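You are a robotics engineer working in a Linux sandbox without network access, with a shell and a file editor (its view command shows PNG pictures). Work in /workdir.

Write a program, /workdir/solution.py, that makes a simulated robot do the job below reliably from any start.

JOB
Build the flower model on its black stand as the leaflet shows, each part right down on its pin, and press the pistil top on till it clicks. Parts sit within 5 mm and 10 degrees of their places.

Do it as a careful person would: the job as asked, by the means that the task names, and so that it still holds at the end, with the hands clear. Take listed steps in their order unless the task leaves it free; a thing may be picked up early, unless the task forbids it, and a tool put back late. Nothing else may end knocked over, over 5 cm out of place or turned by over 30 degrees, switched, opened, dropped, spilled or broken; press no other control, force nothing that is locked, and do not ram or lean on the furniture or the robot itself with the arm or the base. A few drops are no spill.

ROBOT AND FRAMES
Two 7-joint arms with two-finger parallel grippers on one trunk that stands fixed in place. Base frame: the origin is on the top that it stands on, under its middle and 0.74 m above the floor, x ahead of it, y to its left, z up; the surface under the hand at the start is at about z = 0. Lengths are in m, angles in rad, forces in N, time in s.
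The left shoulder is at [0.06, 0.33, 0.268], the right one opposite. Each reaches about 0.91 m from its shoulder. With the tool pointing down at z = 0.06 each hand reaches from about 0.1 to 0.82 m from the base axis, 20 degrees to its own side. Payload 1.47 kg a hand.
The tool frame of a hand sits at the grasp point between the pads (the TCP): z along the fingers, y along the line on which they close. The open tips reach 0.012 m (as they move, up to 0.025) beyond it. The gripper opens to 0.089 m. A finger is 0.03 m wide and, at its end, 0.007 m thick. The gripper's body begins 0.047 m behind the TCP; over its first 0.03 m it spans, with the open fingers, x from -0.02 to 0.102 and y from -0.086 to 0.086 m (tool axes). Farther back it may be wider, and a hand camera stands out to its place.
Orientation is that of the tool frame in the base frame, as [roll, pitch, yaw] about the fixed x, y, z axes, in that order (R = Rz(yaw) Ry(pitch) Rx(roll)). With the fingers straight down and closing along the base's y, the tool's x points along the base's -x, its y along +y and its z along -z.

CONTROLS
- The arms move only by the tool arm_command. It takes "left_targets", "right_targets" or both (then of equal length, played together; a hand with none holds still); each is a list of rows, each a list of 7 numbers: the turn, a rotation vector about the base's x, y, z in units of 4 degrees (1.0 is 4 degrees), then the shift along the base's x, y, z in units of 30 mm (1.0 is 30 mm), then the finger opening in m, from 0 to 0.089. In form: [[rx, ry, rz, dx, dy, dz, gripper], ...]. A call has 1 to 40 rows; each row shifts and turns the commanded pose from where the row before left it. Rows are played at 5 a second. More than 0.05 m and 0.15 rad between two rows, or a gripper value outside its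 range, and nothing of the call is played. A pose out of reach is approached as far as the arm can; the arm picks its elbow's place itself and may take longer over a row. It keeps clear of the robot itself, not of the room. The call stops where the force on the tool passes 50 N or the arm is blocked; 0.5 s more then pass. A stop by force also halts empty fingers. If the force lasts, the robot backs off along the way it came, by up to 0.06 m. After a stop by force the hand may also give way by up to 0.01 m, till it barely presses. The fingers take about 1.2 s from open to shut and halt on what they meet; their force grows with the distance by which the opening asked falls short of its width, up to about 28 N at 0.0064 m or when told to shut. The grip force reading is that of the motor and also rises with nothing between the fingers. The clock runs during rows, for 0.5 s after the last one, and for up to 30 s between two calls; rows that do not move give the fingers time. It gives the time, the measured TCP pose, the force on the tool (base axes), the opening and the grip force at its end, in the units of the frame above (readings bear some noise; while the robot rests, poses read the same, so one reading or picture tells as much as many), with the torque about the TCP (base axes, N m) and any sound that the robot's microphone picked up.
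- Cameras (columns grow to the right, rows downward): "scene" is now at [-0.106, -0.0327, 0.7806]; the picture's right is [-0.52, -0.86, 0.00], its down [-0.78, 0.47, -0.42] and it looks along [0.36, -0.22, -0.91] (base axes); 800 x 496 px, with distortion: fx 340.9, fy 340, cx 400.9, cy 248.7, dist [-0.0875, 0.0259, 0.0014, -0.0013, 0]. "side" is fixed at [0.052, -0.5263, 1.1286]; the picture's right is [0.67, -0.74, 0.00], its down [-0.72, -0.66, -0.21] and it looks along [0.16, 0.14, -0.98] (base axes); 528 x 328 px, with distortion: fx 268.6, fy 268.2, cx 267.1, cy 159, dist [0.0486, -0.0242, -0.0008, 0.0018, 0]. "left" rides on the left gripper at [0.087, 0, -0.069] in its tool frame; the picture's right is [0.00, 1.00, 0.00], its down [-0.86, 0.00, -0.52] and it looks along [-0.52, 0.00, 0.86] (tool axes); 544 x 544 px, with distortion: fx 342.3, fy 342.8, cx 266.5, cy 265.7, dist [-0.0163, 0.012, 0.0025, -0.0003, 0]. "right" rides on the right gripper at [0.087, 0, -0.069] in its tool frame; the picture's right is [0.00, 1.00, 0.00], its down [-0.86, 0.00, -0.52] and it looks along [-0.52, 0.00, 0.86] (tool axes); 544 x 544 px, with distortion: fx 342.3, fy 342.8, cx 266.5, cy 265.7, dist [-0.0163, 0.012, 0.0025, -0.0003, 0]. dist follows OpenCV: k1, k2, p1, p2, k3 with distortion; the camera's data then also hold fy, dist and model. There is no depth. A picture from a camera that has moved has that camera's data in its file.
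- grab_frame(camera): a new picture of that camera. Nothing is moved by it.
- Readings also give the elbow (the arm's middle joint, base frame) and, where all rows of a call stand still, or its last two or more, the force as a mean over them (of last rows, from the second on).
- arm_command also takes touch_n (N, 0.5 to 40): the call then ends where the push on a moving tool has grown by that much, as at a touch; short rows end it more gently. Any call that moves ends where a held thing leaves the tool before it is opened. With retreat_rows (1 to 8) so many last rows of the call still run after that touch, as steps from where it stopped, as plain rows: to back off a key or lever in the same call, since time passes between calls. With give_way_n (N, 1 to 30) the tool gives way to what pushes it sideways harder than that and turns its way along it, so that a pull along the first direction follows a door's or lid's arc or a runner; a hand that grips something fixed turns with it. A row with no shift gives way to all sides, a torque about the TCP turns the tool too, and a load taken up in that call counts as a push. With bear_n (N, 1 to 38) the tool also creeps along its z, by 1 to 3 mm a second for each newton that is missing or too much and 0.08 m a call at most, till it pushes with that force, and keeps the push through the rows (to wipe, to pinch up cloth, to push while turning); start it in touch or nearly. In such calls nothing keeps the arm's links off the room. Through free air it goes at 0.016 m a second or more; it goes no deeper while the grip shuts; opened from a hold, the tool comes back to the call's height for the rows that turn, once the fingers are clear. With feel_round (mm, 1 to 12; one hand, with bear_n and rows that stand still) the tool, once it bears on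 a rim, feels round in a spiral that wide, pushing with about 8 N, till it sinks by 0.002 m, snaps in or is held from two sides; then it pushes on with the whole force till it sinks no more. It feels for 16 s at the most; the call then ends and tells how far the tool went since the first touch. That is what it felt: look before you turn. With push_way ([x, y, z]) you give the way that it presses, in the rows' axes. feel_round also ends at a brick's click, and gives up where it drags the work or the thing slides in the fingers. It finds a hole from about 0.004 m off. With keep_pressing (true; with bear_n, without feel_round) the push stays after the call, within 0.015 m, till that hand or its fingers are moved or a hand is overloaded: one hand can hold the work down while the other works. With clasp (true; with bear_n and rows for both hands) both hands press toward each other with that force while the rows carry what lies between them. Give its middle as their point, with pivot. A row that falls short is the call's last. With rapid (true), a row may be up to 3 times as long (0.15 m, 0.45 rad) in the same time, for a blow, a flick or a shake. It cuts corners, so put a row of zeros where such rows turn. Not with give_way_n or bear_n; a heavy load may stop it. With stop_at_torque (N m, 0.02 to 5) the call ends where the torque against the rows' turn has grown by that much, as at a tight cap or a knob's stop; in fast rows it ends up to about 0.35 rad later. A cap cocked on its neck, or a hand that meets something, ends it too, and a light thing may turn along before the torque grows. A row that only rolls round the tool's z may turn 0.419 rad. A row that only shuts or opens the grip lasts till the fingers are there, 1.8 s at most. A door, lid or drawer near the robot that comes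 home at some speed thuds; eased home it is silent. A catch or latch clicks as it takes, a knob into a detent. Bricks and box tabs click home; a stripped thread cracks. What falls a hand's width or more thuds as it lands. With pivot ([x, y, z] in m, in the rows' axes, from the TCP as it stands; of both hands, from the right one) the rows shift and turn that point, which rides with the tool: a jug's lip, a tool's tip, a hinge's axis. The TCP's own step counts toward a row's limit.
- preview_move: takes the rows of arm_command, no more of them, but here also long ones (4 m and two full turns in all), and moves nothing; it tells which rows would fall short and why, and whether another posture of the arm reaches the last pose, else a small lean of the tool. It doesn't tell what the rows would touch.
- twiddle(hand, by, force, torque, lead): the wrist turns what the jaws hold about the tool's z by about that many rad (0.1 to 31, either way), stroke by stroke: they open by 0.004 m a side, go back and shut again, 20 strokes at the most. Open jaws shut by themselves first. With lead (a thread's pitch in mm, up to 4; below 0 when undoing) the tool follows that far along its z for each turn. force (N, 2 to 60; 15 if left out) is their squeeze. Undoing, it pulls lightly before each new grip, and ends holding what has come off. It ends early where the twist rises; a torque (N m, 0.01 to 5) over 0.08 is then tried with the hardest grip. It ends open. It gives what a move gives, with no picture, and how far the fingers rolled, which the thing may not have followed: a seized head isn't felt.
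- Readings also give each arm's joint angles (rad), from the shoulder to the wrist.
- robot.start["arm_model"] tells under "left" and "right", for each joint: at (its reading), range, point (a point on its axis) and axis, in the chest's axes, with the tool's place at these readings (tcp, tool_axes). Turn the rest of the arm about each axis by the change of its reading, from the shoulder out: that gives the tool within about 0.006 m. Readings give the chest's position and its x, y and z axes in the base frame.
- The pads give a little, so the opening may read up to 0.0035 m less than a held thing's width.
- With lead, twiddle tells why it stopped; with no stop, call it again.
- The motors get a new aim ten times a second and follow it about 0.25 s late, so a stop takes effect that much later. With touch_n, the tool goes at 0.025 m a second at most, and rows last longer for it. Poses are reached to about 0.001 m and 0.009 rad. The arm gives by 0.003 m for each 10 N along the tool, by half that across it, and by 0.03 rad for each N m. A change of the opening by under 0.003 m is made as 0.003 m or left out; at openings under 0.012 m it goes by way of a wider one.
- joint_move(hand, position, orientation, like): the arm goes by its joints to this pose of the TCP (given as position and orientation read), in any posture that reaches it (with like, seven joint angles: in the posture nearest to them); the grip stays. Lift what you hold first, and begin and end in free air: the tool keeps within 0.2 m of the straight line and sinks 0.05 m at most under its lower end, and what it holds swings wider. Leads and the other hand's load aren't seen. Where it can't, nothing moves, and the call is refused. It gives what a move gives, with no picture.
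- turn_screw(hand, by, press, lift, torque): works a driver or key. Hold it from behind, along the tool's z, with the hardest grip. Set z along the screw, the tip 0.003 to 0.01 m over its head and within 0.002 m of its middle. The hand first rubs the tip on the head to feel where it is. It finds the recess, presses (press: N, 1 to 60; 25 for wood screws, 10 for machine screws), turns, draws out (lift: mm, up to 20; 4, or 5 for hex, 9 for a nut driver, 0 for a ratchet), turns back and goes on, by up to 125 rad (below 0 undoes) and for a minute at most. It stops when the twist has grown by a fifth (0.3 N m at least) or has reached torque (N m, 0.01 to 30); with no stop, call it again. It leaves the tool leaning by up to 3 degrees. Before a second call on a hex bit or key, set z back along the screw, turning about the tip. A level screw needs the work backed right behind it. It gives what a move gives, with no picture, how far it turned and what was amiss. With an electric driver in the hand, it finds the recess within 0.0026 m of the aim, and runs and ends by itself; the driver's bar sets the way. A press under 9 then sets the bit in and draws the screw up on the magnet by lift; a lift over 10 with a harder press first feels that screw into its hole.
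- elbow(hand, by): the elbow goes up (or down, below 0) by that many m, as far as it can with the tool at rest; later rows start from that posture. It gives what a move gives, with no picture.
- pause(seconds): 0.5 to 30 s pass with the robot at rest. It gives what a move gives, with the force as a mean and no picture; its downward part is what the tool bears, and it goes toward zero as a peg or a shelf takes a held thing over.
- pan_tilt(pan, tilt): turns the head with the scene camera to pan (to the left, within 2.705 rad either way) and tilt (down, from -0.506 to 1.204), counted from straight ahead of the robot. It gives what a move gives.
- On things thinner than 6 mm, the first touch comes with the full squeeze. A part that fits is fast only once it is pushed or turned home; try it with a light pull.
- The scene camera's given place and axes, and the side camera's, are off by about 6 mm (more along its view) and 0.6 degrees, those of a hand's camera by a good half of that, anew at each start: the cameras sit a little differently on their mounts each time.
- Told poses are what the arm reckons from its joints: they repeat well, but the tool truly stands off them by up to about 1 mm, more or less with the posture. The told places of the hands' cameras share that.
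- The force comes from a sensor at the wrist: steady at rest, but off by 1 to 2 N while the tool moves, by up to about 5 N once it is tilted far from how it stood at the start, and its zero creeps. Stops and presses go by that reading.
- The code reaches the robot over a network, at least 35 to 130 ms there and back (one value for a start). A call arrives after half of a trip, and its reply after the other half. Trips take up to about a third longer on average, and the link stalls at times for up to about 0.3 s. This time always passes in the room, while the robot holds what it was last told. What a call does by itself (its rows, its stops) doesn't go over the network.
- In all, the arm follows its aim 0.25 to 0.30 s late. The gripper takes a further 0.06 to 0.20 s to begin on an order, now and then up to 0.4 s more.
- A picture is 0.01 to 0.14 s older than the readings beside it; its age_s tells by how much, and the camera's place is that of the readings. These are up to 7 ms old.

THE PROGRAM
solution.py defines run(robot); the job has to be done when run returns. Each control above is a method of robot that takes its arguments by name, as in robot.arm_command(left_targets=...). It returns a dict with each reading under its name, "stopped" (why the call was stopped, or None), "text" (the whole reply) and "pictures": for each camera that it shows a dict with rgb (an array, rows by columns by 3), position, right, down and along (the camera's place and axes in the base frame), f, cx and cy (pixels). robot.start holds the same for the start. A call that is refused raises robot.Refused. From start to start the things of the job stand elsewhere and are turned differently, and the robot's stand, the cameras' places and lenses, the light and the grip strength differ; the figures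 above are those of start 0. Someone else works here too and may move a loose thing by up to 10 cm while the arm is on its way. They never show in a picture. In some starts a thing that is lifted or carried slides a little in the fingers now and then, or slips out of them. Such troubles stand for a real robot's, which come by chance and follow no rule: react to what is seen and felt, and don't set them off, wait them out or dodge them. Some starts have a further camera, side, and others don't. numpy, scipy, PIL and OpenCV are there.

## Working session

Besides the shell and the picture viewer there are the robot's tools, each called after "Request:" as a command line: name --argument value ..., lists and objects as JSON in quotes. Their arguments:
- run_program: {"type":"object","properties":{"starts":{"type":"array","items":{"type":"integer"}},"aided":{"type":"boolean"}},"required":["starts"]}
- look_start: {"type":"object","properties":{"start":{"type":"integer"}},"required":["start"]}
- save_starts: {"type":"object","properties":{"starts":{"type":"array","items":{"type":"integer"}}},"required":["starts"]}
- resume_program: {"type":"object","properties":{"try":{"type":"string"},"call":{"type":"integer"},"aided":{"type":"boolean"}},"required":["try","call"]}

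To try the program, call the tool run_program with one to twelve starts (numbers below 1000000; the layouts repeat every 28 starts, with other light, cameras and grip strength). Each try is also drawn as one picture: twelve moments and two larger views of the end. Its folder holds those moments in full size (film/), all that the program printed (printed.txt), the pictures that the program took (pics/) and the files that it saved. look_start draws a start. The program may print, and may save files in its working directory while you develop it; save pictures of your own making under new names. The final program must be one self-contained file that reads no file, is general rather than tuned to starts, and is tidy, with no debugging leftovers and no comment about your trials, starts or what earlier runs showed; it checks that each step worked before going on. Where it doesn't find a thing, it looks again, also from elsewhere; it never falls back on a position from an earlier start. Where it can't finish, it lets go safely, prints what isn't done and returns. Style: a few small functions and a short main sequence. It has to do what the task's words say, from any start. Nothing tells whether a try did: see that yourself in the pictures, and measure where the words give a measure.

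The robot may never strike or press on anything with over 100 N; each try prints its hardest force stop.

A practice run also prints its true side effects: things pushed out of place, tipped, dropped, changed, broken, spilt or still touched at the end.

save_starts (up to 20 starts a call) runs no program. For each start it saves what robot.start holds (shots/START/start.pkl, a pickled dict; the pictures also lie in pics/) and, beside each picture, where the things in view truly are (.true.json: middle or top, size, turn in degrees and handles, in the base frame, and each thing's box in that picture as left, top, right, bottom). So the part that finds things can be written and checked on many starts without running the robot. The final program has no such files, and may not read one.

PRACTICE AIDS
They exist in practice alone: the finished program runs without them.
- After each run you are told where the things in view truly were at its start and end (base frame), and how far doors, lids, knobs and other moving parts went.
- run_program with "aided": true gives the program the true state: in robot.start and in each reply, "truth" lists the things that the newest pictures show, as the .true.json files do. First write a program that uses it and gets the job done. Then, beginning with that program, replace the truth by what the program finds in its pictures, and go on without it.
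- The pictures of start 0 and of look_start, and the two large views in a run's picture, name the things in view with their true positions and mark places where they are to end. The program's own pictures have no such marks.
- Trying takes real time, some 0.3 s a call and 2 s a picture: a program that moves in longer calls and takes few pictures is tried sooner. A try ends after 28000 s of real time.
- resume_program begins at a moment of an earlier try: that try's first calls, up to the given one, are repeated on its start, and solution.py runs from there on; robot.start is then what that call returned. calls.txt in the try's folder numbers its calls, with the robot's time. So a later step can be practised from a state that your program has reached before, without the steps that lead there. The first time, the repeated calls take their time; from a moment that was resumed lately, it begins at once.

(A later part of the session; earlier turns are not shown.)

```bash
cd /workdir && cat src/d_arm.py src/e_cell.py
```

```text
# ---------------------------------------------------------------- arms

HAND_BALLS = MM * np.array([
    (0, 0, -240, 50), (0, 0, -185, 45), (0, -18, -135, 44), (0, 18, -135, 44), (4, -28, -80, 38),
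    (4, 28, -80, 38), (95, 0, -81, 24), (62, 0, -110, 18), (-40, 0, -105, 26), (0, -62, -58, 28),
    (0, 62, -58, 28), (0, -36, -12, 28), (0, 36, -12, 28), (0, 0, 5, 28)])
WRIST_BALL, HAND_BALL = 11, 15
MARGINS = (0.04, 0.025, 0.025, 0.02)
TRUNK_BALLS = np.array([(0, 0, z, 0.05) for z in np.arange(0.0, 0.7, 0.05)] + [(-0.06, 0, 0.76, 0.13)])


def spin(axis, angles):
    K = np.cross(np.eye(3), axis)
    a = angles[..., None, None]
    return np.eye(3) + np.sin(a) * K + (1 - np.cos(a)) * (K @ K)


def turned(R, v):
    return (R @ v[..., None])[..., 0]


def angle_about(axis, u, v):
    return np.arctan2(np.cross(u, v) @ axis, (u * v).sum(-1) - (u @ axis) * (v @ axis))


def two_angles(first, second, u, v, branch):
    """Turns about two square axes that take u to v; NaN where there are none."""
    a, b = v @ first, u @ second
    with np.errstate(invalid="ignore"):
        c = branch * np.sqrt((u * u).sum(-1) - a * a - b * b)
    mid = a[..., None] * first + b[..., None] * second + c[..., None] * np.cross(first, second)
    return angle_about(first, mid, v), angle_about(second, u, mid)


class Chain:
    """Kinematics of one arm, with balls that cover its links."""

    def __init__(self, start, hand):
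        model, chest = start["arm_model"][hand], np.array(start["chest position"])
        self.at, self.limits = np.array(model["at"]), np.array(model["range"])
        self.points, self.axes = model["point"] + chest, unit(np.array(model["axis"]))
        axes = Rotation.from_matrix(np.transpose(model["tool_axes"])).as_matrix()
        self.tool = pose(axes, model["tcp"] + chest)
        self.shoulder, _, top, elbow, wrist = self.points[:5]
        w, up = self.axes, unit(top - self.shoulder)
        back = w[4] * np.sign(w[4] @ (elbow - wrist))
        balls = [(0, self.shoulder + side * 0.05 * w[1], 0.058) for side in (-1, 1)]
        balls += [(1, self.shoulder + 0.1 * up + side * 0.04 * w[1], 0.052) for side in (-1, 1)]
        balls += [(1, self.shoulder + 0.18 * up, 0.058), (2, self.shoulder + 0.25 * up, 0.055)]
        balls += [(2, elbow + side * 0.045 * w[3], 0.056) for side in (-1, 1)]
        balls += [(3, (wrist + 0.2 * back + elbow) / 2, 0.07), (3, wrist + 0.18 * back, 0.055)]
        balls += [(4, wrist + 0.09 * back, 0.06)]
        balls += [(4, wrist + side * 0.035 * w[5], 0.05) for side in (-1, 1)]
        balls += [(6, apply(self.tool, [ball[:3]])[0], ball[3]) for ball in HAND_BALLS]
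        self.links, self.centres, self.radii = (np.array(column) for column in zip(*balls))

    def frames(self, q):
        """How far each link has moved from the model's posture, for a stack of postures."""
        frames = np.zeros(q.shape + (4, 4))
        for i in range(7):
            R = spin(self.axes[i], q[..., i] - self.at[i])
            step = frames[..., i, :, :]
            step[..., :3, :3], step[..., :3, 3], step[..., 3, 3] = R, self.points[i] - R @ self.points[i], 1
            if i:
                frames[..., i, :, :] = frames[..., i - 1, :, :] @ step
        return frames

    def forward(self, q):
        """Tool poses and ball centres for a stack of postures."""
        frames = self.frames(q)
        links = frames[..., self.links, :3, :]
        return frames[..., 6, :, :] @ self.tool, turned(links[..., :3], self.centres) + links[..., 3]

    def inverse(self, T, samples=48):
        """Postures for a stack of tool poses, by last joint and branch; NaN where none is."""
        w, (shoulder, _, _, elbow, wrist, _, flange) = self.axes, self.points
        d7 = np.linspace(*self.limits[6] * 0.94, samples)[:, None, None] - self.at[6]
        G = (T @ inv(self.tool))[:, None, None, None]
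        R = G[..., :3, :3] @ spin(w[6], -d7)
        centre = G[..., :3, :3] @ flange + G[..., :3, 3] + R @ (wrist - flange)
        reach, fore, upper = shoulder - centre, wrist - elbow, shoulder - elbow
        bend = angle_about(w[3], fore, upper)
        with np.errstate(invalid="ignore"):
            inner = np.arccos((fore @ fore + upper @ upper - norm(reach) ** 2)
                              / (2 * norm(fore) * norm(upper)))
        d4 = bend - np.sign(bend) * inner
        d5, d6 = two_angles(w[4], w[5], turned(np.swapaxes(R, -1, -2), reach),
                            spin(w[3], -d4) @ upper - fore, np.array([[1], [-1]]))
        R = R @ spin(w[5], -d6) @ spin(w[4], -d5) @ spin(w[3], -d4)
        d1, d2 = two_angles(w[0], w[1], w[2], R @ w[2], np.array([1, -1]))
        d3 = angle_about(w[2], w[1], spin(w[1], -d2) @ spin(w[0], -d1) @ R @ w[1])
        q = np.stack(np.broadcast_arrays(d1, d2, d3, d4, d5, d6, d7), -1) + self.at
        middle = self.limits.mean(1)
        q = (q - middle + np.pi) % (2 * np.pi) - np.pi + middle
        return q.reshape(len(T), -1, 7)

    def slack(self, q):
        """How far a posture is from its nearest joint limit or from a stretched elbow."""
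        ends = np.minimum(q - self.limits[:, 0], self.limits[:, 1] - q).min(-1)
        return np.minimum(ends, q[..., 3] - 0.55)


class Arm:
    """One arm: its readings, its commanded pose and its safe ways through the room."""

    def __init__(self, robot, hand, readings):
        self.robot, self.hand, self.readings = robot, hand, readings
        self.chain = Chain(robot.start, hand)
        self.column = np.array([(*self.chain.shoulder[:2], z, 0.054) for z in (0.02, 0.08, 0.14, 0.2)])
        self.aim, self.asked, self.camera = self.tool, WIDE, Camera()
        self.other, self.rest, self.bulk, self.wall = None, None, self.balls(), 0.64
        self.refused, self.part, self.grasp = np.zeros((0, 7)), None, None

    def read(self, name):
        return np.array(self.readings[f"{self.hand}_{name}"])

    @property
    def posture(self):
        return self.read("joint angles")

    @property
    def opening(self):
        return float(self.read("opening"))

    @property
    def tool(self):
        return pose(Rotation.from_euler("xyz", self.read("orientation")).as_matrix(), self.read("position"))

    def call(self, control, **arguments):
        reply = getattr(self.robot, control)(**arguments)
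        self.readings.update(reply)
        return reply

    def move(self, T, opening=None, stride=0.03, **options):
        """Goes straight to a tool pose. Tells whether it got there without a stop."""
        self.asked = self.asked if opening is None else float(np.clip(opening, 0, WIDE))
        way = T[:3, 3] - self.aim[:3, 3]
        swing = Rotation.from_matrix(T[:3, :3] @ self.aim[:3, :3].T).as_rotvec()
        count = int(np.clip(np.ceil(max(norm(way) / stride, norm(swing) / 0.12)), 1, 40))
        row = [*(swing / count / (4 * DEG)).tolist(), *(way / count / 0.03).tolist(), self.asked]
        stopped = self.call("arm_command", **{f"{self.hand}_targets": [row] * count}, **options)["stopped"]
        if stopped:
            share = np.clip((self.tool - self.aim)[:3, 3] @ way / (way @ way + 1e-12), 0, 1)
            T = pose(Rotation.from_rotvec(share * swing).as_matrix() @ self.aim[:3, :3],
                     self.aim[:3, 3] + share * way)
        astray = norm((self.tool - T)[:3, 3]) > 0.006
        if astray: log("  ASTRAY", (self.tool - T)[:3, 3] / MM, self.readings["text"][:300].replace("\n", " | "))  #D
        self.aim = self.tool if astray else T
        return not (stopped or astray)

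    def grip(self, opening):
        if opening != self.asked:
            self.move(self.aim, opening)

    def holds(self):
        """Tells whether something is between the fingers, once they have had time to close."""
        self.call("pause", seconds=1.5)
        return self.opening > 0.001

    @property
    def load(self):
        """Points on what the hand holds, in the tool's frame."""
        return apply(inv(self.grasp.T), self.part.shape.samples[:40]) if self.part else np.zeros((0, 3))

    def picture(self):
        picture = self.call("grab_frame", camera=self.hand)["pictures"][self.hand]
        return View(self.camera, picture, self.read("position"), self.opening)

    def balls(self):
        """Centres and radii of the whole arm as it stands."""
        return np.vstack([np.c_[self.chain.forward(self.posture)[1], self.chain.radii], self.column])

    def clearances(self, q, room, load, with_hand=True):
        """The gaps of each posture to the room, to the rest of the robot, to itself and to refused postures."""
        tool, centres = self.chain.forward(q)
        radii = self.chain.radii
        if with_hand:
            centres = np.concatenate([centres, apply(tool, load)], -2)
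            radii = np.r_[radii, np.full(len(load), 0.012)]

        def gaps(mine, balls):
            apart = norm(centres[:, mine, None] - balls[..., None, :, :3])
            return (apart - radii[mine, None] - balls[..., None, :, 3]).min((1, 2))

        outer = slice(4, None if with_hand else HAND_BALL)
        free = np.minimum(room.query(centres[:, outer], distance_upper_bound=0.15)[0],
                          np.minimum(centres[:, outer, 2], self.wall - centres[:, outer, 0])) - radii[outer]
        upper = np.concatenate([centres[:, :6], np.broadcast_to(radii[:6, None], (len(q), 6, 1))], -1)
        own = np.minimum(gaps(slice(WRIST_BALL, outer.stop), self.column), gaps(slice(WRIST_BALL, None), upper) - 0.005)
        refused = np.abs(q[:, None] - self.refused)[..., 1:6].max(2).min(1, initial=9)
        return np.c_[free.min(1), gaps(outer, np.vstack([TRUNK_BALLS, self.other.bulk + (0, 0, 0, 0.012)])),
                     own + 0.02 * (not with_hand), 0.3 * (refused - 0.1)]

    def postures(self, path, room, load=None):
        """The best posture for the first of some tool poses that also serves the rest, and its cost."""
        q, load = self.chain.inverse(np.array(path)), self.load if load is None else load
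        slack = self.chain.slack(q).min(0)
        fit = (slack > 0.08) & (np.abs(np.diff(q, axis=0)).max((0, 2), initial=0) < 1.5)
        q, slack = q[:, fit], slack[fit]
        elbow = self.chain.forward(q[0])[1][:, 6:8, 2].mean(1) - self.chain.shoulder[2]
        travel = np.abs(q[0] - self.posture) @ [1, 1, 0.6, 1, 0.8, 0.6, 0.3]
        costs = (0.12 * travel + 3 * np.maximum(0.35 - slack, 0) + 5 * np.maximum(0.24 - elbow, 0)
                 + 0.15 * np.abs(q[0, :, 2]))
        best = None, np.inf
        for some in np.split(costs.argsort(), [8, 32]):
            if len(some) and costs[some[0]] < best[1] - 0.2:
                gap = np.min([self.clearances(each[some], room, load, not i) for i, each in enumerate(q)], axis=(0, 2))
                totals = np.where(gap > 0.008, costs[some] + 30 * np.maximum(0.035 - gap, 0), np.inf)
                if totals.min() < best[1]:
                    best = q[0, some[totals.argmin()]], totals.min()
        return best

    def route(self, goal, room):
        """Postures between which straight joint moves lead clear from here to the goal."""
        ends, random, load = np.array([self.posture, goal]), np.random.default_rng(len(self.refused)), self.load
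        least = self.clearances(ends, room, load) - 0.003

        def toward(a, b, growth):
            """The farthest free posture on the way from a to b; the margins grow away from the ends."""
            steps = np.linspace(a, b, 2 + int(np.abs(b - a).max() / 0.05))
            margins = (least + growth * np.abs(steps[:, None] - ends).max(2, keepdims=True)).min(1)
            blocked = (self.clearances(steps, room, load) < np.minimum(margins, MARGINS)).any(1)
            return steps[max(0, blocked.argmax() - 3)] if blocked.any() else b

        trees, via = [[[ends[0]]], [[ends[1]]]], ends[0]
        for attempt in range(1500):
            growth = max(0.01, 0.06 / (1 + attempt / 80))
            for tree in trees[::-1 if attempt % 2 else 1]:
                branch = min(tree, key=lambda branch: norm(branch[-1] - via))
                via = toward(branch[-1], via, growth)
                tree.append(branch + [via])
            if np.array_equal(trees[0][-1][-1], trees[1][-1][-1]):
                break
            stray = random.normal(0, 1, 7) * random.random() * min(1, 0.3 + attempt / 100)
            via = np.clip(ends[0] + random.random() * (ends[1] - ends[0]) + stray, *(self.chain.limits + (0.15, -0.15)).T)
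        else:
            self.refused = np.vstack([self.refused, goal])
            raise Trouble(f"no free way for the {self.hand} arm")
        way, short = trees[0][-1] + trees[1][-1][-2::-1], [0]
        while short[-1] < len(way) - 1:
            short.append(next((i for i in range(len(way) - 1, short[-1] + 1, -1)
                               if toward(way[short[-1]], way[i], growth) is way[i]), short[-1] + 1))
        return [way[i] for i in short]

    def pieces(self, start, goal):
        """The ends of the pieces of a straight joint move, each short enough to keep the tool near a line."""
        places = self.chain.forward(np.linspace(start, goal, 15))[0][:, :3, 3]
        off_line = norm(places - np.linspace(places[0], places[-1], 15)).max()
        if off_line > 0.12 or places[:, 2].min() < min(places[0, 2], places[-1, 2]) - 0.025:
            return self.pieces(start, (start + goal) / 2) + self.pieces((start + goal) / 2, goal)
        return [goal]

    def swing(self, start, goal):
        """Moves by the joints, in shorter steps if a long one is refused. Tells whether it came to that posture."""
        T = self.chain.forward(goal)[0]
        try:
            self.call("joint_move", hand=self.hand, position=T[:3, 3].tolist(), like=goal.tolist(),
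                      orientation=Rotation.from_matrix(T[:3, :3]).as_euler("xyz").tolist())
        except self.robot.Refused:
            if np.abs(goal - start).max() > 0.12:
                return self.swing(start, (start + goal) / 2) and self.swing((start + goal) / 2, goal)
            self.refused = np.vstack([self.refused, goal])
            log("  BLACKLIST", np.round(goal, 2).tolist())  #D
            return False
        self.aim = T if norm((self.tool - T)[:3, 3]) < 0.006 else self.tool
        if self.aim is not T:
            raise Lost(f"the {self.hand} arm was stopped on its way")
        if np.abs(self.posture - goal).max() > 0.25: log("  DEVIATION", np.round(self.posture - goal, 2).tolist(), np.round(goal, 2).tolist())  #D
        return np.abs(self.posture - goal).max() < 0.3

    def travel(self, goal, room):
        """Goes through free air to a posture."""
        for _ in range(6):
            way = self.route(goal, room)
            way = way[:1] + [posture for start, end in pairwise(way) for posture in self.pieces(start, end)]
            all(self.swing(start, end) for start, end in pairwise(way))
            if np.allclose(self.aim, self.chain.forward(goal)[0]):
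                return
            if self.clearances(goal[None], room, self.load).min() < 0:
                break
        raise Trouble(f"the {self.hand} arm doesn't take that way")


# ---------------------------------------------------------------- the work place

def aimed(eye, target, heading):
    """The tool pose whose camera looks from eye to target, with the fingers on the side of `heading`."""
    along, side = unit(np.subtract(target, eye)), np.array([np.cos(heading), np.sin(heading), 0])
    down = unit(side - (side @ along) * along)
    return pose(np.c_[np.cross(down, along), down, along], eye) @ inv(MOUNT)


class Cell:
    """The arms and all that is known of the things on the table."""

    def __init__(self, robot):
        readings = dict(robot.start)
        self.arms = left, right = [Arm(robot, hand, readings) for hand in ("left", "right")]
        left.other, right.other = right, left
        self.things, self.stand, self.surveys, self.mishaps, self.clicked = [], None, 0, [], False
        self.fixtures = [Thing("trunk", pose())] + [Thing("column", shift(*arm.chain.shoulder[:2])) for arm in self.arms]

    def others(self, *left_out):
        return [thing for thing in self.things + self.fixtures if thing not in left_out]

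    def around(self, part, reach):
        """The things that come within reach of a part, the nearest first."""
        tree = cKDTree(part.points)
        gaps = {thing: tree.query(thing.points, distance_upper_bound=reach)[0].min() for thing in self.others(part)}
        return sorted((thing for thing in gaps if gaps[thing] < reach), key=gaps.get)

    def loose(self, kinds=SEATS):
        return [thing for thing in self.things if thing.kind in kinds and thing.seat is None]

    def seated(self):
        return [thing for thing in self.things if thing.seat is not None]

    def free_seats(self, kind):
        return [seat for seat in SEATS[kind] if not any(part.seat is seat for part in self.things)]

    def flower(self, kinds=SEATS):
        """The parts as they are to sit in the end."""
        return [Thing(kind, self.stand.T @ seat) for kind in kinds for seat in SEATS[kind]]

    def place_stand(self, T):
        """Notes where the stand is, with the parts that sit on it."""
        for thing in self.seated():
            thing.T = T @ inv(self.stand.T) @ thing.T
        self.stand.T = T

    def room(self, *left_out):
        """The points that the arms keep off; a cautious guess as long as nothing is known."""
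        if not self.things:
            return cKDTree(np.vstack([grid(np.arange(x, 0.7, 0.03), np.arange(y, 1, 0.03), [z])
                                      for x, y, z in ((0.2, -1, 0.12), (0.46, -0.7, 0.2), (0.5, -0.7, 0.29))]))
        points = np.vstack([thing.points for thing in self.others(*left_out, *self.fixtures[1:])])
        return cKDTree(points[np.unique((points // 0.008) @ (1, 1e3, 1e6), return_index=True)[1]])

    def go(self, arm, poses):
        """Brings the tool to the best reachable of some poses."""
        room = self.room()
        goal, _ = min((arm.postures([T], room) for T in poses), key=lambda found: found[1])
        if goal is None:
            raise Trouble(f"the {arm.hand} arm doesn't reach there")
        arm.travel(goal, room)

    def park(self, arm):
        """Takes an arm out of the other's way."""
        if arm.rest is None:
            place = (0.12, 0.7 * np.sign(arm.chain.shoulder[1]), 0.38)
            self.go(arm, [pose(p=place) @ pointing_down(heading) for heading in np.arange(8) * np.pi / 4])
            arm.rest, arm.bulk = arm.posture, arm.balls()
        elif np.abs(arm.posture - arm.rest).max() > 0.15:
            arm.travel(arm.rest, self.room())

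    def overview(self, arm, ys, xs):
        """Pictures of a stretch of the table from above."""
        self.park(arm.other)
        arm.grip(0 if arm.part else WIDE)
        views = []
        for i, y in enumerate(ys):
            for x in xs[::1 if i % 2 else -1]:
                x = max(x, 0.25) if abs(y - arm.chain.shoulder[1]) < 0.11 else x
                with suppress(Trouble):
                    self.go(arm, [aimed((x, y, 0.41), (x, y, 0), heading) for heading in np.arange(12) * np.pi / 6])
                    views.append(arm.picture())
        if arm.camera.mount is MOUNT:
            arm.camera.calibrate(views)
        return views

    def survey(self):
        """Looks over the whole table, each time from other places, and finds all things anew."""
        ys, xs = np.arange(-0.81, 0.6, 0.19) + 0.06 * (self.surveys % 3), (0.16 - 0.05 * (self.surveys % 2), 0.41)
        self.surveys += 1
        views = self.overview(self.arms[1], ys[:4], xs) + self.overview(self.arms[0], ys[4:], xs)
        T = find_stand(views, self.seated(), self.stand and self.stand.T)
        self.stand = self.stand or Thing("stand", T)
        self.place_stand(T)
        furnishings = find_furnishings(views, self.stand)
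        known = [self.stand, *furnishings.values(), *self.seated()]
        self.things = known + find_parts(views, known, [kind for kind in SEATS for _ in self.free_seats(kind)])
        for arm in self.arms:
            arm.wall = furnishings["leaflet"].points[:, 0].max() + 0.055
        log("survey", fmt(self.stand.T), " ".join(f"{t.kind[:3]}{100 * t.worth:.0f}" for t in self.loose()))  #D

    def follow_stand(self, arm):
        """Finds the stand anew around where it was."""
        x, y = self.stand.T[:2, 3]
        views = self.overview(arm, (y - 0.09, y + 0.09), (x - 0.12, x + 0.04))
        self.place_stand(find_stand(views, self.seated(), self.stand.T))
        log("follow", fmt(self.stand.T))  #D

    def looks(self, arm, subject, distance=0.21):
        """Yields pictures of a thing, each from another side."""
        self.park(arm.other)
        room, target = self.room(), subject.centre
        ways = np.array([apply(turn("z", around * DEG) @ turn("y", off * DEG), [(0, 0, 1)])[0]
                         for off in (12, 38) for around in range(0, 360, 90 if off < 20 else 45)])
        screens = cKDTree(np.vstack([thing.points for thing in self.others(subject)]))
        rays = target + ways[:, None] * np.arange(0.03, distance, 0.006)[:, None]
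        penalty = 0.8 * (screens.query(rays, distance_upper_bound=0.008)[0] < 1).any(1)
        for extra in (0, 0.06, 0.12):
            choices = [(k, aimed(target + (distance + extra) * way, target, heading))
                       for k, way in enumerate(ways) for heading in np.arange(6) * np.pi / 3]
            while True:
                choices.sort(key=lambda choice: penalty[choice[0]] + 0.3 * norm(untwist(inv(arm.tool) @ choice[1])[3:]))
                found = ((k, *arm.postures([T], room)) for k, T in choices if penalty[k] < 5)
                found = list(islice((each for each in found if each[1] is not None), 12))
                if not found:
                    break
                k, goal, _ = min(found, key=lambda each: each[2] + penalty[each[0]])
                arm.travel(goal, room)
                arm.grip(WIDE)
                yield arm.picture()
                penalty += 9 * ramp(ways @ ways[k], np.cos(50 * DEG), np.cos(20 * DEG)) ** 2

    def inspect(self, arm, part):
        """Finds from close by just how a loose part and its neighbours lie. Gives the pictures."""
        looks, views = self.looks(arm, part), []
        spot = apply(part.T, part.shape.samples[~pale_samples(part.kind)]).mean(0)
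        for more in (2, 2):
            views += islice(looks, more)
            found = find_part(part.kind, views, spot, self.others(part), [part.T])
            log("  inspect", part.kind, len(views), round(found.worth, 2), "moved", (found.centre - part.centre) / MM, "tilt", round(tiltof(found.T)))  #D
            if found.worth > 0.45:
                break
        if found.worth < 0.25 or any(overlap(found, other) for other in self.others(part) if other.kind == part.kind):
            raise Lost(f"a {part.kind} is no longer where it was")
        part.T = found.T
        for other in self.around(part, 0.06):
            if other in self.loose() or "board" in other.kind:
                sight = Sight(views, self.around(other, 0.06))
                T = sight.fit(other.shape, other.T, (4, 2, 1.5), FLAT if "board" in other.kind else NEARLY)
                other.T = T if sight.support(other.shape, T) > max(0.4, sight.support(other.shape, other.T)) else other.T
        return views
```

```bash
cd /workdir && cat src/f_grasp.py
```

```text
# ---------------------------------------------------------------- grasps

def rim_pinches(x, half_width, z, slope, curl):
    """Pads on the two faces of a blade, from either rim."""
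    return [((x, side * half_width, z), turn("y", -slope * DEG) @ turn("x", side * (curl - 90) * DEG), 1.5) for side in (1, -1)]


ACROSS, ALONG = pose(), turn("z", np.pi / 2)
CORNER_PINCHES = [((-4, 0, 10.5), turn("x", roll * DEG), 2) for roll in (-90, -60, -46, 46, 60, 90)]
PINCHES = {  # a point between the pads (mm), the closing line's turn from the part's y, a cost
    "leaf": [((45, 0, 36), ACROSS, 0), ((-1, 0, 18), ACROSS, 0.2), ((0, 0, 6), ALONG, 0.8),
             *rim_pinches(48, 22, 37, 4, 10), *CORNER_PINCHES],
    "sepal": [((-1, 0, 18), ACROSS, 0), ((26, 0, 31), ACROSS, 0.3), ((28, 0, 17.5), ALONG, 0.8), ((0, 0, 6), ALONG, 0.8),
              *rim_pinches(30, 12, 31, 3, 14), *CORNER_PINCHES],
    "petal": [((57, 0, 42), turn("z", yaw * DEG), abs(yaw) / 80) for yaw in (0, -18, 18, -32, 32)]
    + [((-1, 0, 20), ACROSS, 0.4), *rim_pinches(56, 39, 43.5, 22, 3)],
    "cup": [((0, 0, 14), ACROSS, 0)],
    "core": [((0, 0, 21), ACROSS, 0), ((0, 0, 12), ACROSS, 0), ((0, 0, 12), turn("x", np.pi / 2), 1)],
    "pistil": [((0, 0, 66), ACROSS, 0), ((0, 0, 1), ACROSS, 1), ((0, 0, 42), ACROSS, 1)],
    "stamen": [((0, 0, 57), ACROSS, 0), ((0, 0, 9), ACROSS, 1), ((0, 0, 32), ACROSS, 1)]}
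OFFSETS = grid(np.arange(-12, 13, 3), [0], [4, 6.5, 9, 12]) * MM
GAPS, GAP_COSTS = np.array([1, 2, 3, 5]) * MM, np.array([np.inf, 2.5, 1.0, 0.3, 0])
LOOSE, SNUG = 0.011, 0.0055
BACK, LIFT = 0.045, 0.048


def hand_boxes(opening):
    """Boxes (low corner, high corner) that cover the hand's half at y > 0."""
    y, z = opening / 2 / MM, tip_reach(opening) / MM
    return MM * np.array([
        (-15, y, z - 41, 15, y + 7, z), (-9, y + 7, z - 45, 9, y + 14.5, z - 6),
        (-17, y + 1, z - 60, 17, y + 31, z - 37), (-11, 0, -90, 11, 60 + 0.63 * y, z - 57),
        (-26, 0, -100, 34, 57, -43), (-44, 0, -260, 44, 55, -100), (-60, 0, -128, 0, 21, -82),
        (70, 0, -105, 119, 20, -56), (30, 0, -140, 95, 20, -82)]).reshape(-1, 2, 3)


@cache
def hand_skin(width, opening):
    """Points on all that the hand sweeps as it comes in at one opening and closes to a width."""
    both, points = np.array([hand_boxes(width), hand_boxes(opening)]), []
    for low, high, step in zip(both[:, :, 0].min(0), both[:, :, 1].max(0), (3, 4, 7, 7, 9, 12, 9, 9, 12)):
        low = low - (0, 0, BACK)
        inside = grid(*[np.linspace(a, b, 2 + int((b - a) / MM / step)) for a, b in zip(low, high)])
        points.append(inside[((inside == low) | (inside == high)).any(1) & (inside[:, 2] > low[2])])
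    points = np.vstack(points)
    return np.vstack([points, points * (1, -1, 1)]).astype(np.float32)


def gap_cost(boxes, points):
    """The cost of how near some points, in the tool's frame, come to the hand's boxes."""
    points = np.array([points[:, 0], np.abs(points[:, 1]), points[:, 2]], np.float32)
    boxes = boxes.astype(np.float32)[..., None]
    outside = np.maximum(np.maximum(boxes[:, 0] - points, points - boxes[:, 1]), 0)
    return GAP_COSTS[np.searchsorted(GAPS, np.sqrt(np.square(outside).sum(1).min()))]


class Grasp:
    """The tool's pose in a part's frame and the width that it holds."""

    def __init__(self, T, width, cost=0.0, plays=((SNUG, 0.0),)):
        self.T, self.width, self.cost, self.plays = T, width, cost, plays


def close_on(kind, tips):
    """The grasp that fingertips at a pose in a part's frame close to, or None if it is unsound."""
    points = SHAPES[kind].points
    x, y, z = apply(inv(tips), points).T
    inside = np.minimum(np.minimum(0.015 - np.abs(x), 0.036 + z), -z)
    between = inside > -0.0012
    low, high = y[between].min(initial=1), y[between].max(initial=-1)
    width = high - low
    if not 0.002 < width < WIDE - SNUG:
        return None
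    sides = [between & (np.abs(y - end) < 0.0005) for end in (low, high)]
    margin = min(inside[side].max() for side in sides)
    skew = norm(np.c_[x, z][sides[0], None] - np.c_[x, z][sides[1]]).min() / width
    if kind in BLADED and width < 0.009:
        margin, skew = inside.max() - 0.004, 0 if width < 0.0063 else 1
    T = tips @ shift(0, (low + high) / 2, -tip_reach(width))
    points, sweep = apply(inv(T), points), [(0, 0, -BACK), (0, 0, 0)]
    if margin < 0.0028 or skew > 0.25 or np.isinf(gap_cost(hand_boxes(width)[1:], points)):
        return None
    plays = [(play, gap_cost(hand_boxes(min(width + play, WIDE)) + sweep, points)) for play in (LOOSE, SNUG)]
    return Grasp(T, width, 1.5 * max(0, 1 - margin / 0.011) ** 2, plays)


@cache
def grasp_options(kind):
    """Fingertip poses around a part's pinches, their costs, and a function that closes on one of them."""
    tips, costs = [], []
    for (point, line, cost), lean, flip in product(PINCHES[kind], range(-96, 97, 12), (0, np.pi)):
        base = pose(p=np.array(point) * MM) @ line @ turn("y", np.pi + lean * DEG) @ turn("z", flip)
        unseen = 0.25 * base[0, 0] * (kind in BLADED)
        tips += [base @ pose(p=offset) for offset in OFFSETS]
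        costs += list(cost + unseen + 15 * np.abs(OFFSETS[:, 0]) + 25 * (0.012 - OFFSETS[:, 2]))
    return np.array(tips), np.array(costs), cache(lambda i: close_on(kind, tips[i]))


# ---------------------------------------------------------------- planning

RESTS = {  # roll and pitch in which a part lies steady on the table, and a cost
    "leaf": [(0, 18, 0), (46, 15, 2), (-46, 15, 2)], "sepal": [(0, 16, 0), (76, 0, 2), (-76, 0, 2)],
    "petal": [(0, 32, 0)], "pistil": [(0, 0, 0), (0, 96, 0)], "core": [(0, 0, 0), (0, 90, 2)],
    "cup": [(0, 0, 0)], "stamen": [(0, 92, 0), (0, 0, 0)]}
Plan = namedtuple("Plan", "arm grasp play source end")


def cheapest(entries, *stages):
    """Best-first search: each stage turns an item into further items at further costs."""
    order = count()
    heap = [(cost, next(order), 0, item) for cost, item in entries]
    heapify(heap)
    while heap:
        cost, _, stage, item = heappop(heap)
        if stage == len(stages):
            return item
        for more, further in stages[stage](*item):
            if more < np.inf:
                heappush(heap, (cost + more, next(order), stage + 1, further))
    return None


def alike(kind, T):
    """The poses that a part's symmetry makes the same; for a lying one, those with y level."""
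    if kind in BLADED:
        return [T]
    if abs(T[2, 2]) > 0.9:
        poses = [T @ turn("z", yaw * DEG) for yaw in range(0, 360, 15)]
    else:
        poses = [T @ turn("z", np.arctan2(T[2, 1], T[2, 0]) + yaw) for yaw in (0, np.pi)]
    if kind == "core":
        poses += [each @ shift(z=2 * SHAPES[kind].centre[2]) @ turn("y", np.pi) for each in poses]
    return poses


class Planner:
    """Finds how one part can be taken and put down among all else, which it knows as a height map."""

    def __init__(self, cell, part, ghosts=()):
        self.cell, self.part, self.room = cell, part, cell.room(part)
        self.corner, self.size = np.float32([-0.3, -1.2]), (1100, 2200)
        points = np.vstack([thing.points for thing in [*cell.others(part), *ghosts]])
        heights = np.zeros(self.size, np.float32)
        np.maximum.at(heights.ravel(), self.cells(points), points[:, 2].astype(np.float32))
        brushes = [cv2.getStructuringElement(cv2.MORPH_ELLIPSE, (round(2 * gap / MM) + 1,) * 2) for gap in GAPS]
        self.heights = [cv2.dilate(heights, brush).ravel() + gap for brush, gap in zip(brushes, GAPS.astype(np.float32))]
        self.bare = heights.ravel()

    def cells(self, points):
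        i, j = np.clip((points[:, :2] - self.corner) * 1000 + 0.5, 0, np.array(self.size) - 1).astype(int).T
        return i * self.size[1] + j

    def hand_cost(self, T, grasp, play, grazing=np.inf):
        """The cost of the tightest spot as the hand takes the part at T or lets it go there."""
        skin = hand_skin(round(grasp.width, 3), round(min(grasp.width + play, WIDE), 3))
        points = apply((T @ grasp.T).astype(np.float32), skin)
        cells = self.cells(points)
        cost = GAP_COSTS[sum((heights[cells] < points[:, 2]).all() for heights in self.heights)]
        return min(cost, grazing) if (self.bare[cells] < points[:, 2] + 0.0015).all() else cost

    def access(self, arm, T, grasp, laden):
        """The cost of reaching T from free air, the posture to start from, and the step between the two."""
        tool = T @ grasp.T
        load = apply(inv(grasp.T), self.part.shape.samples[:40 if laden else 0])
        away = unit(min(((tool - thing.T)[:3, 3] * (1, 1, 0) for thing in self.cell.fixtures), key=norm))
        ends = [tool @ shift(z=-BACK), shift(z=LIFT) @ tool][::-1 if laden else 1]
        for extra, step in enumerate([(0, 0, 0.065), 0.06 * away + (0, 0, 0.05), 0.09 * away + (0, 0, 0.015)]):
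            out = pose(p=step)
            posture, cost = arm.postures([out @ ends[0], tool, out @ ends[1]], self.room, load)
            if posture is not None:
                return 0.6 * cost + 0.3 * extra + self.doubt(arm, tool) + laden * self.blindness(T, tool), posture, out
        return np.inf, None, None

    def doubt(self, arm, tool):
        """The cost of a tool pose that is like those at which something has gone wrong."""
        return sum((3 if other is arm else 1.5) * ramp(norm(untwist(inv(T) @ tool) * (15, 15, 15, 1, 1, 1)), 0.8, 0.2)
                   for other, T in self.cell.mishaps)

    def blindness(self, T, tool):
        """The cost of a poor view of the part and of what is under it as it comes down to T."""
        eye = shift(z=0.02) @ tool @ MOUNT
        ray = np.linspace(T[:3, 3] + (0, 0, 0.046), eye[:3, 3], 40)
        return 1.5 * (self.heights[-1][self.cells(ray)] > ray[:, 2]).any() + 2 * ramp(eye[2, 2], -0.5, 0)

    def on_seats(self):
        """The poses on the free seats, with their costs."""
        kind = self.part.kind
        return [(T, 0) for seat in self.cell.free_seats(kind) for T in alike(kind, self.cell.stand.T @ seat)[:24]]

    def on_table(self, rests):
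        """Poses on free spots of the table, from which the part can be taken anew, with their costs."""
        shape, spots = self.part.shape, grid(np.arange(0.04, 0.57, 0.02), self.cell.stand.T[1, 3] + np.arange(-0.4, 0.45, 0.02))
        taken = np.vstack([self.room.data, self.part.points] + [thing.points for thing in self.cell.flower()])
        free = cKDTree(taken[:, :2]).query(spots)[0] - shape.radius
        near = norm(spots[:, None] - [thing.T[:2, 3] for thing in self.cell.fixtures]).min(1)
        costs = (norm(spots - self.cell.stand.T[:2, 3]) + 20 * np.maximum(0.06 - free, 0)
                 + 25 * np.maximum(0.25 - near, 0) + np.where(free > 0.015, 0, np.inf))
        poses = []
        for _ in range(6):
            spot, cost = spots[costs.argmin()], costs.min()
            costs[norm(spots - spot) < 0.15] = np.inf
            for (roll, pitch, more), yaw, drop in product(rests, range(0, 360, 45), (0, 0.004)):
                R = turn("z", yaw * DEG) @ turn("y", pitch * DEG) @ turn("x", roll * DEG)
                centre, lowest = apply(R, [shape.centre])[0], apply(R, shape.vertices)[:, 2].min()
                poses.append((shift(*(spot - centre[:2]), drop - lowest) @ R, cost + more + 400 * drop))
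        return poses

    def transfer(self, T, targets, lean=100, suits=lambda T: True):
        """The best plan to get the part from T to one of the targets, with the hand's lean there limited, or None."""
        sources, ends = alike(self.part.kind, T), [T for T, _ in targets]
        tips, costs, closed = grasp_options(self.part.kind)
        taking, setting = lean_costs(sources, tips), lean_costs(ends, tips, lean) + [cost for _, cost in targets]
        least, reach = setting.min(1), {}
        totals = taking + (costs + least)[:, None]

        def reach_cost(arm, i, T, laden):
            key = arm, i // len(OFFSETS), id(T), laden
            if key not in reach:
                reach[key] = self.access(arm, T, closed(i), laden)[0] - 0.6
            return reach[key]

        @cache
        def free_ends(i):
            found = ((setting[i, m] + self.hand_cost(ends[m], closed(i), SNUG) - least[i], m)
                     for m in setting[i].argsort() if setting[i, m] < np.inf)
            return sorted(islice((each for each in found if each[0] < np.inf), 36))

        def takes(i, k):
            if closed(i) is None:
                return []
            cost, play = min((cost + self.hand_cost(sources[k], closed(i), play), play) for play, cost in closed(i).plays)
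            return [(closed(i).cost + cost - 0.3, (i, k, play))]

        def fits(i, k, play):
            return [(cost - 0.1, (i, k, play)) for cost, _ in free_ends(i)[:1]]

        def comes(i, k, play):
            return [(reach_cost(arm, i, sources[k], False), (arm, i, k, play)) for arm in self.cell.arms]

        def sets(arm, i, k, play):
            return [(cost - free_ends(i)[0][0], (arm, i, k, play, m)) for cost, m in free_ends(i)]

        def goes(arm, i, k, play, m):
            return [(reach_cost(arm, i, ends[m], True), (arm, closed(i), play, sources[k], m))]

        def holds(arm, grasp, play, source, m):
            sure = self.access(arm, source, grasp, False)[0] + self.access(arm, ends[m], grasp, True)[0] < np.inf
            return [(-9, Plan(arm, grasp, play, source, ends[m]))] if sure and suitable(m) else []

        suitable = cache(lambda m: suits(ends[m]))
        return cheapest([(totals[i, k], (i, k)) for i, k in np.argwhere(totals < np.inf)], takes, fits, comes, sets, goes, holds)

    def direct(self, T=None):
        """A transfer to a free seat with the hand not far from upright."""
        return self.transfer(self.part.T if T is None else T, self.on_seats(), lean=66)

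    def sideways(self):
        """A transfer to a free seat with the hand at any lean."""
        return self.transfer(self.part.T, self.on_seats())

    def detour(self):
        """A transfer to a pose on the table from which the part goes straight to a seat."""
        rests, tests = [rest for rest in RESTS[self.part.kind] if rest[2] == 0], count()
        return self.transfer(self.part.T, self.on_table(rests), suits=lambda T: next(tests) < 30 and self.direct(T))

    def aside(self):
        """A transfer to any free spot."""
        return self.transfer(self.part.T, self.on_table(RESTS[self.part.kind]))

    def ending(self, arm, targets):
        """The best target for the part as it is held, with the posture and the step that lead there."""
        grasp = arm.grasp

        def goes(T):
            cost, posture, out = self.access(arm, T, grasp, True)
            return [(cost - 1, (T, posture, out))]

        leans = lean_costs([T for T, _ in targets], (grasp.T @ shift(z=tip_reach(grasp.width)))[None])[0]
        return cheapest([(cost + lean, (T,)) for (T, cost), lean in zip(targets, leans) if cost + lean < np.inf],
                        lambda T: [(self.hand_cost(T, grasp, SNUG, 8), (T,))], goes)

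    def pressing(self):
        """The best way to set the shut fingertips on the part, right over its pin: arm, posture, step out, tool pose."""
        kind, points = self.part.kind, self.part.shape.points
        top = shift(z=points[norm(points[:, :2]) < 0.005, 2].max())
        tips = [top @ pointing_down(0)]
        if kind in BLADED:
            tips = [top @ shift(0.003) @ pointing_down(0, -lean * DEG) @ shift(0.0136) @ turn("z", flip)
                    for lean in (15, 24) for flip in (0, np.pi)]

        def goes(arm, T, grasp):
            cost, posture, out = self.access(arm, T, grasp, False)
            return [(cost, (arm, posture, out, T @ grasp.T))]

        ways = product(self.cell.arms, alike(kind, self.part.T)[:24:3], [Grasp(T @ shift(z=-tip_reach(0)), 0) for T in tips])
        return cheapest([(0, way) for way in ways], lambda *way: [(self.hand_cost(*way[1:], 0), way)], goes)


def lean_costs(poses, tips, limit=100):
    """The cost of the hand's lean, for each fingertip pose on a part at each of its poses."""
    up = np.einsum("kj,ijl->lik", np.array(poses)[:, 2], tips)
    lowest = up[3] - 0.015 * np.abs(up[0]) - 0.012 * np.abs(up[1])
    return np.where((-up[2] > np.cos(limit * DEG)) & (lowest > 0), 3.4 * (1 + up[2]), np.inf)
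```

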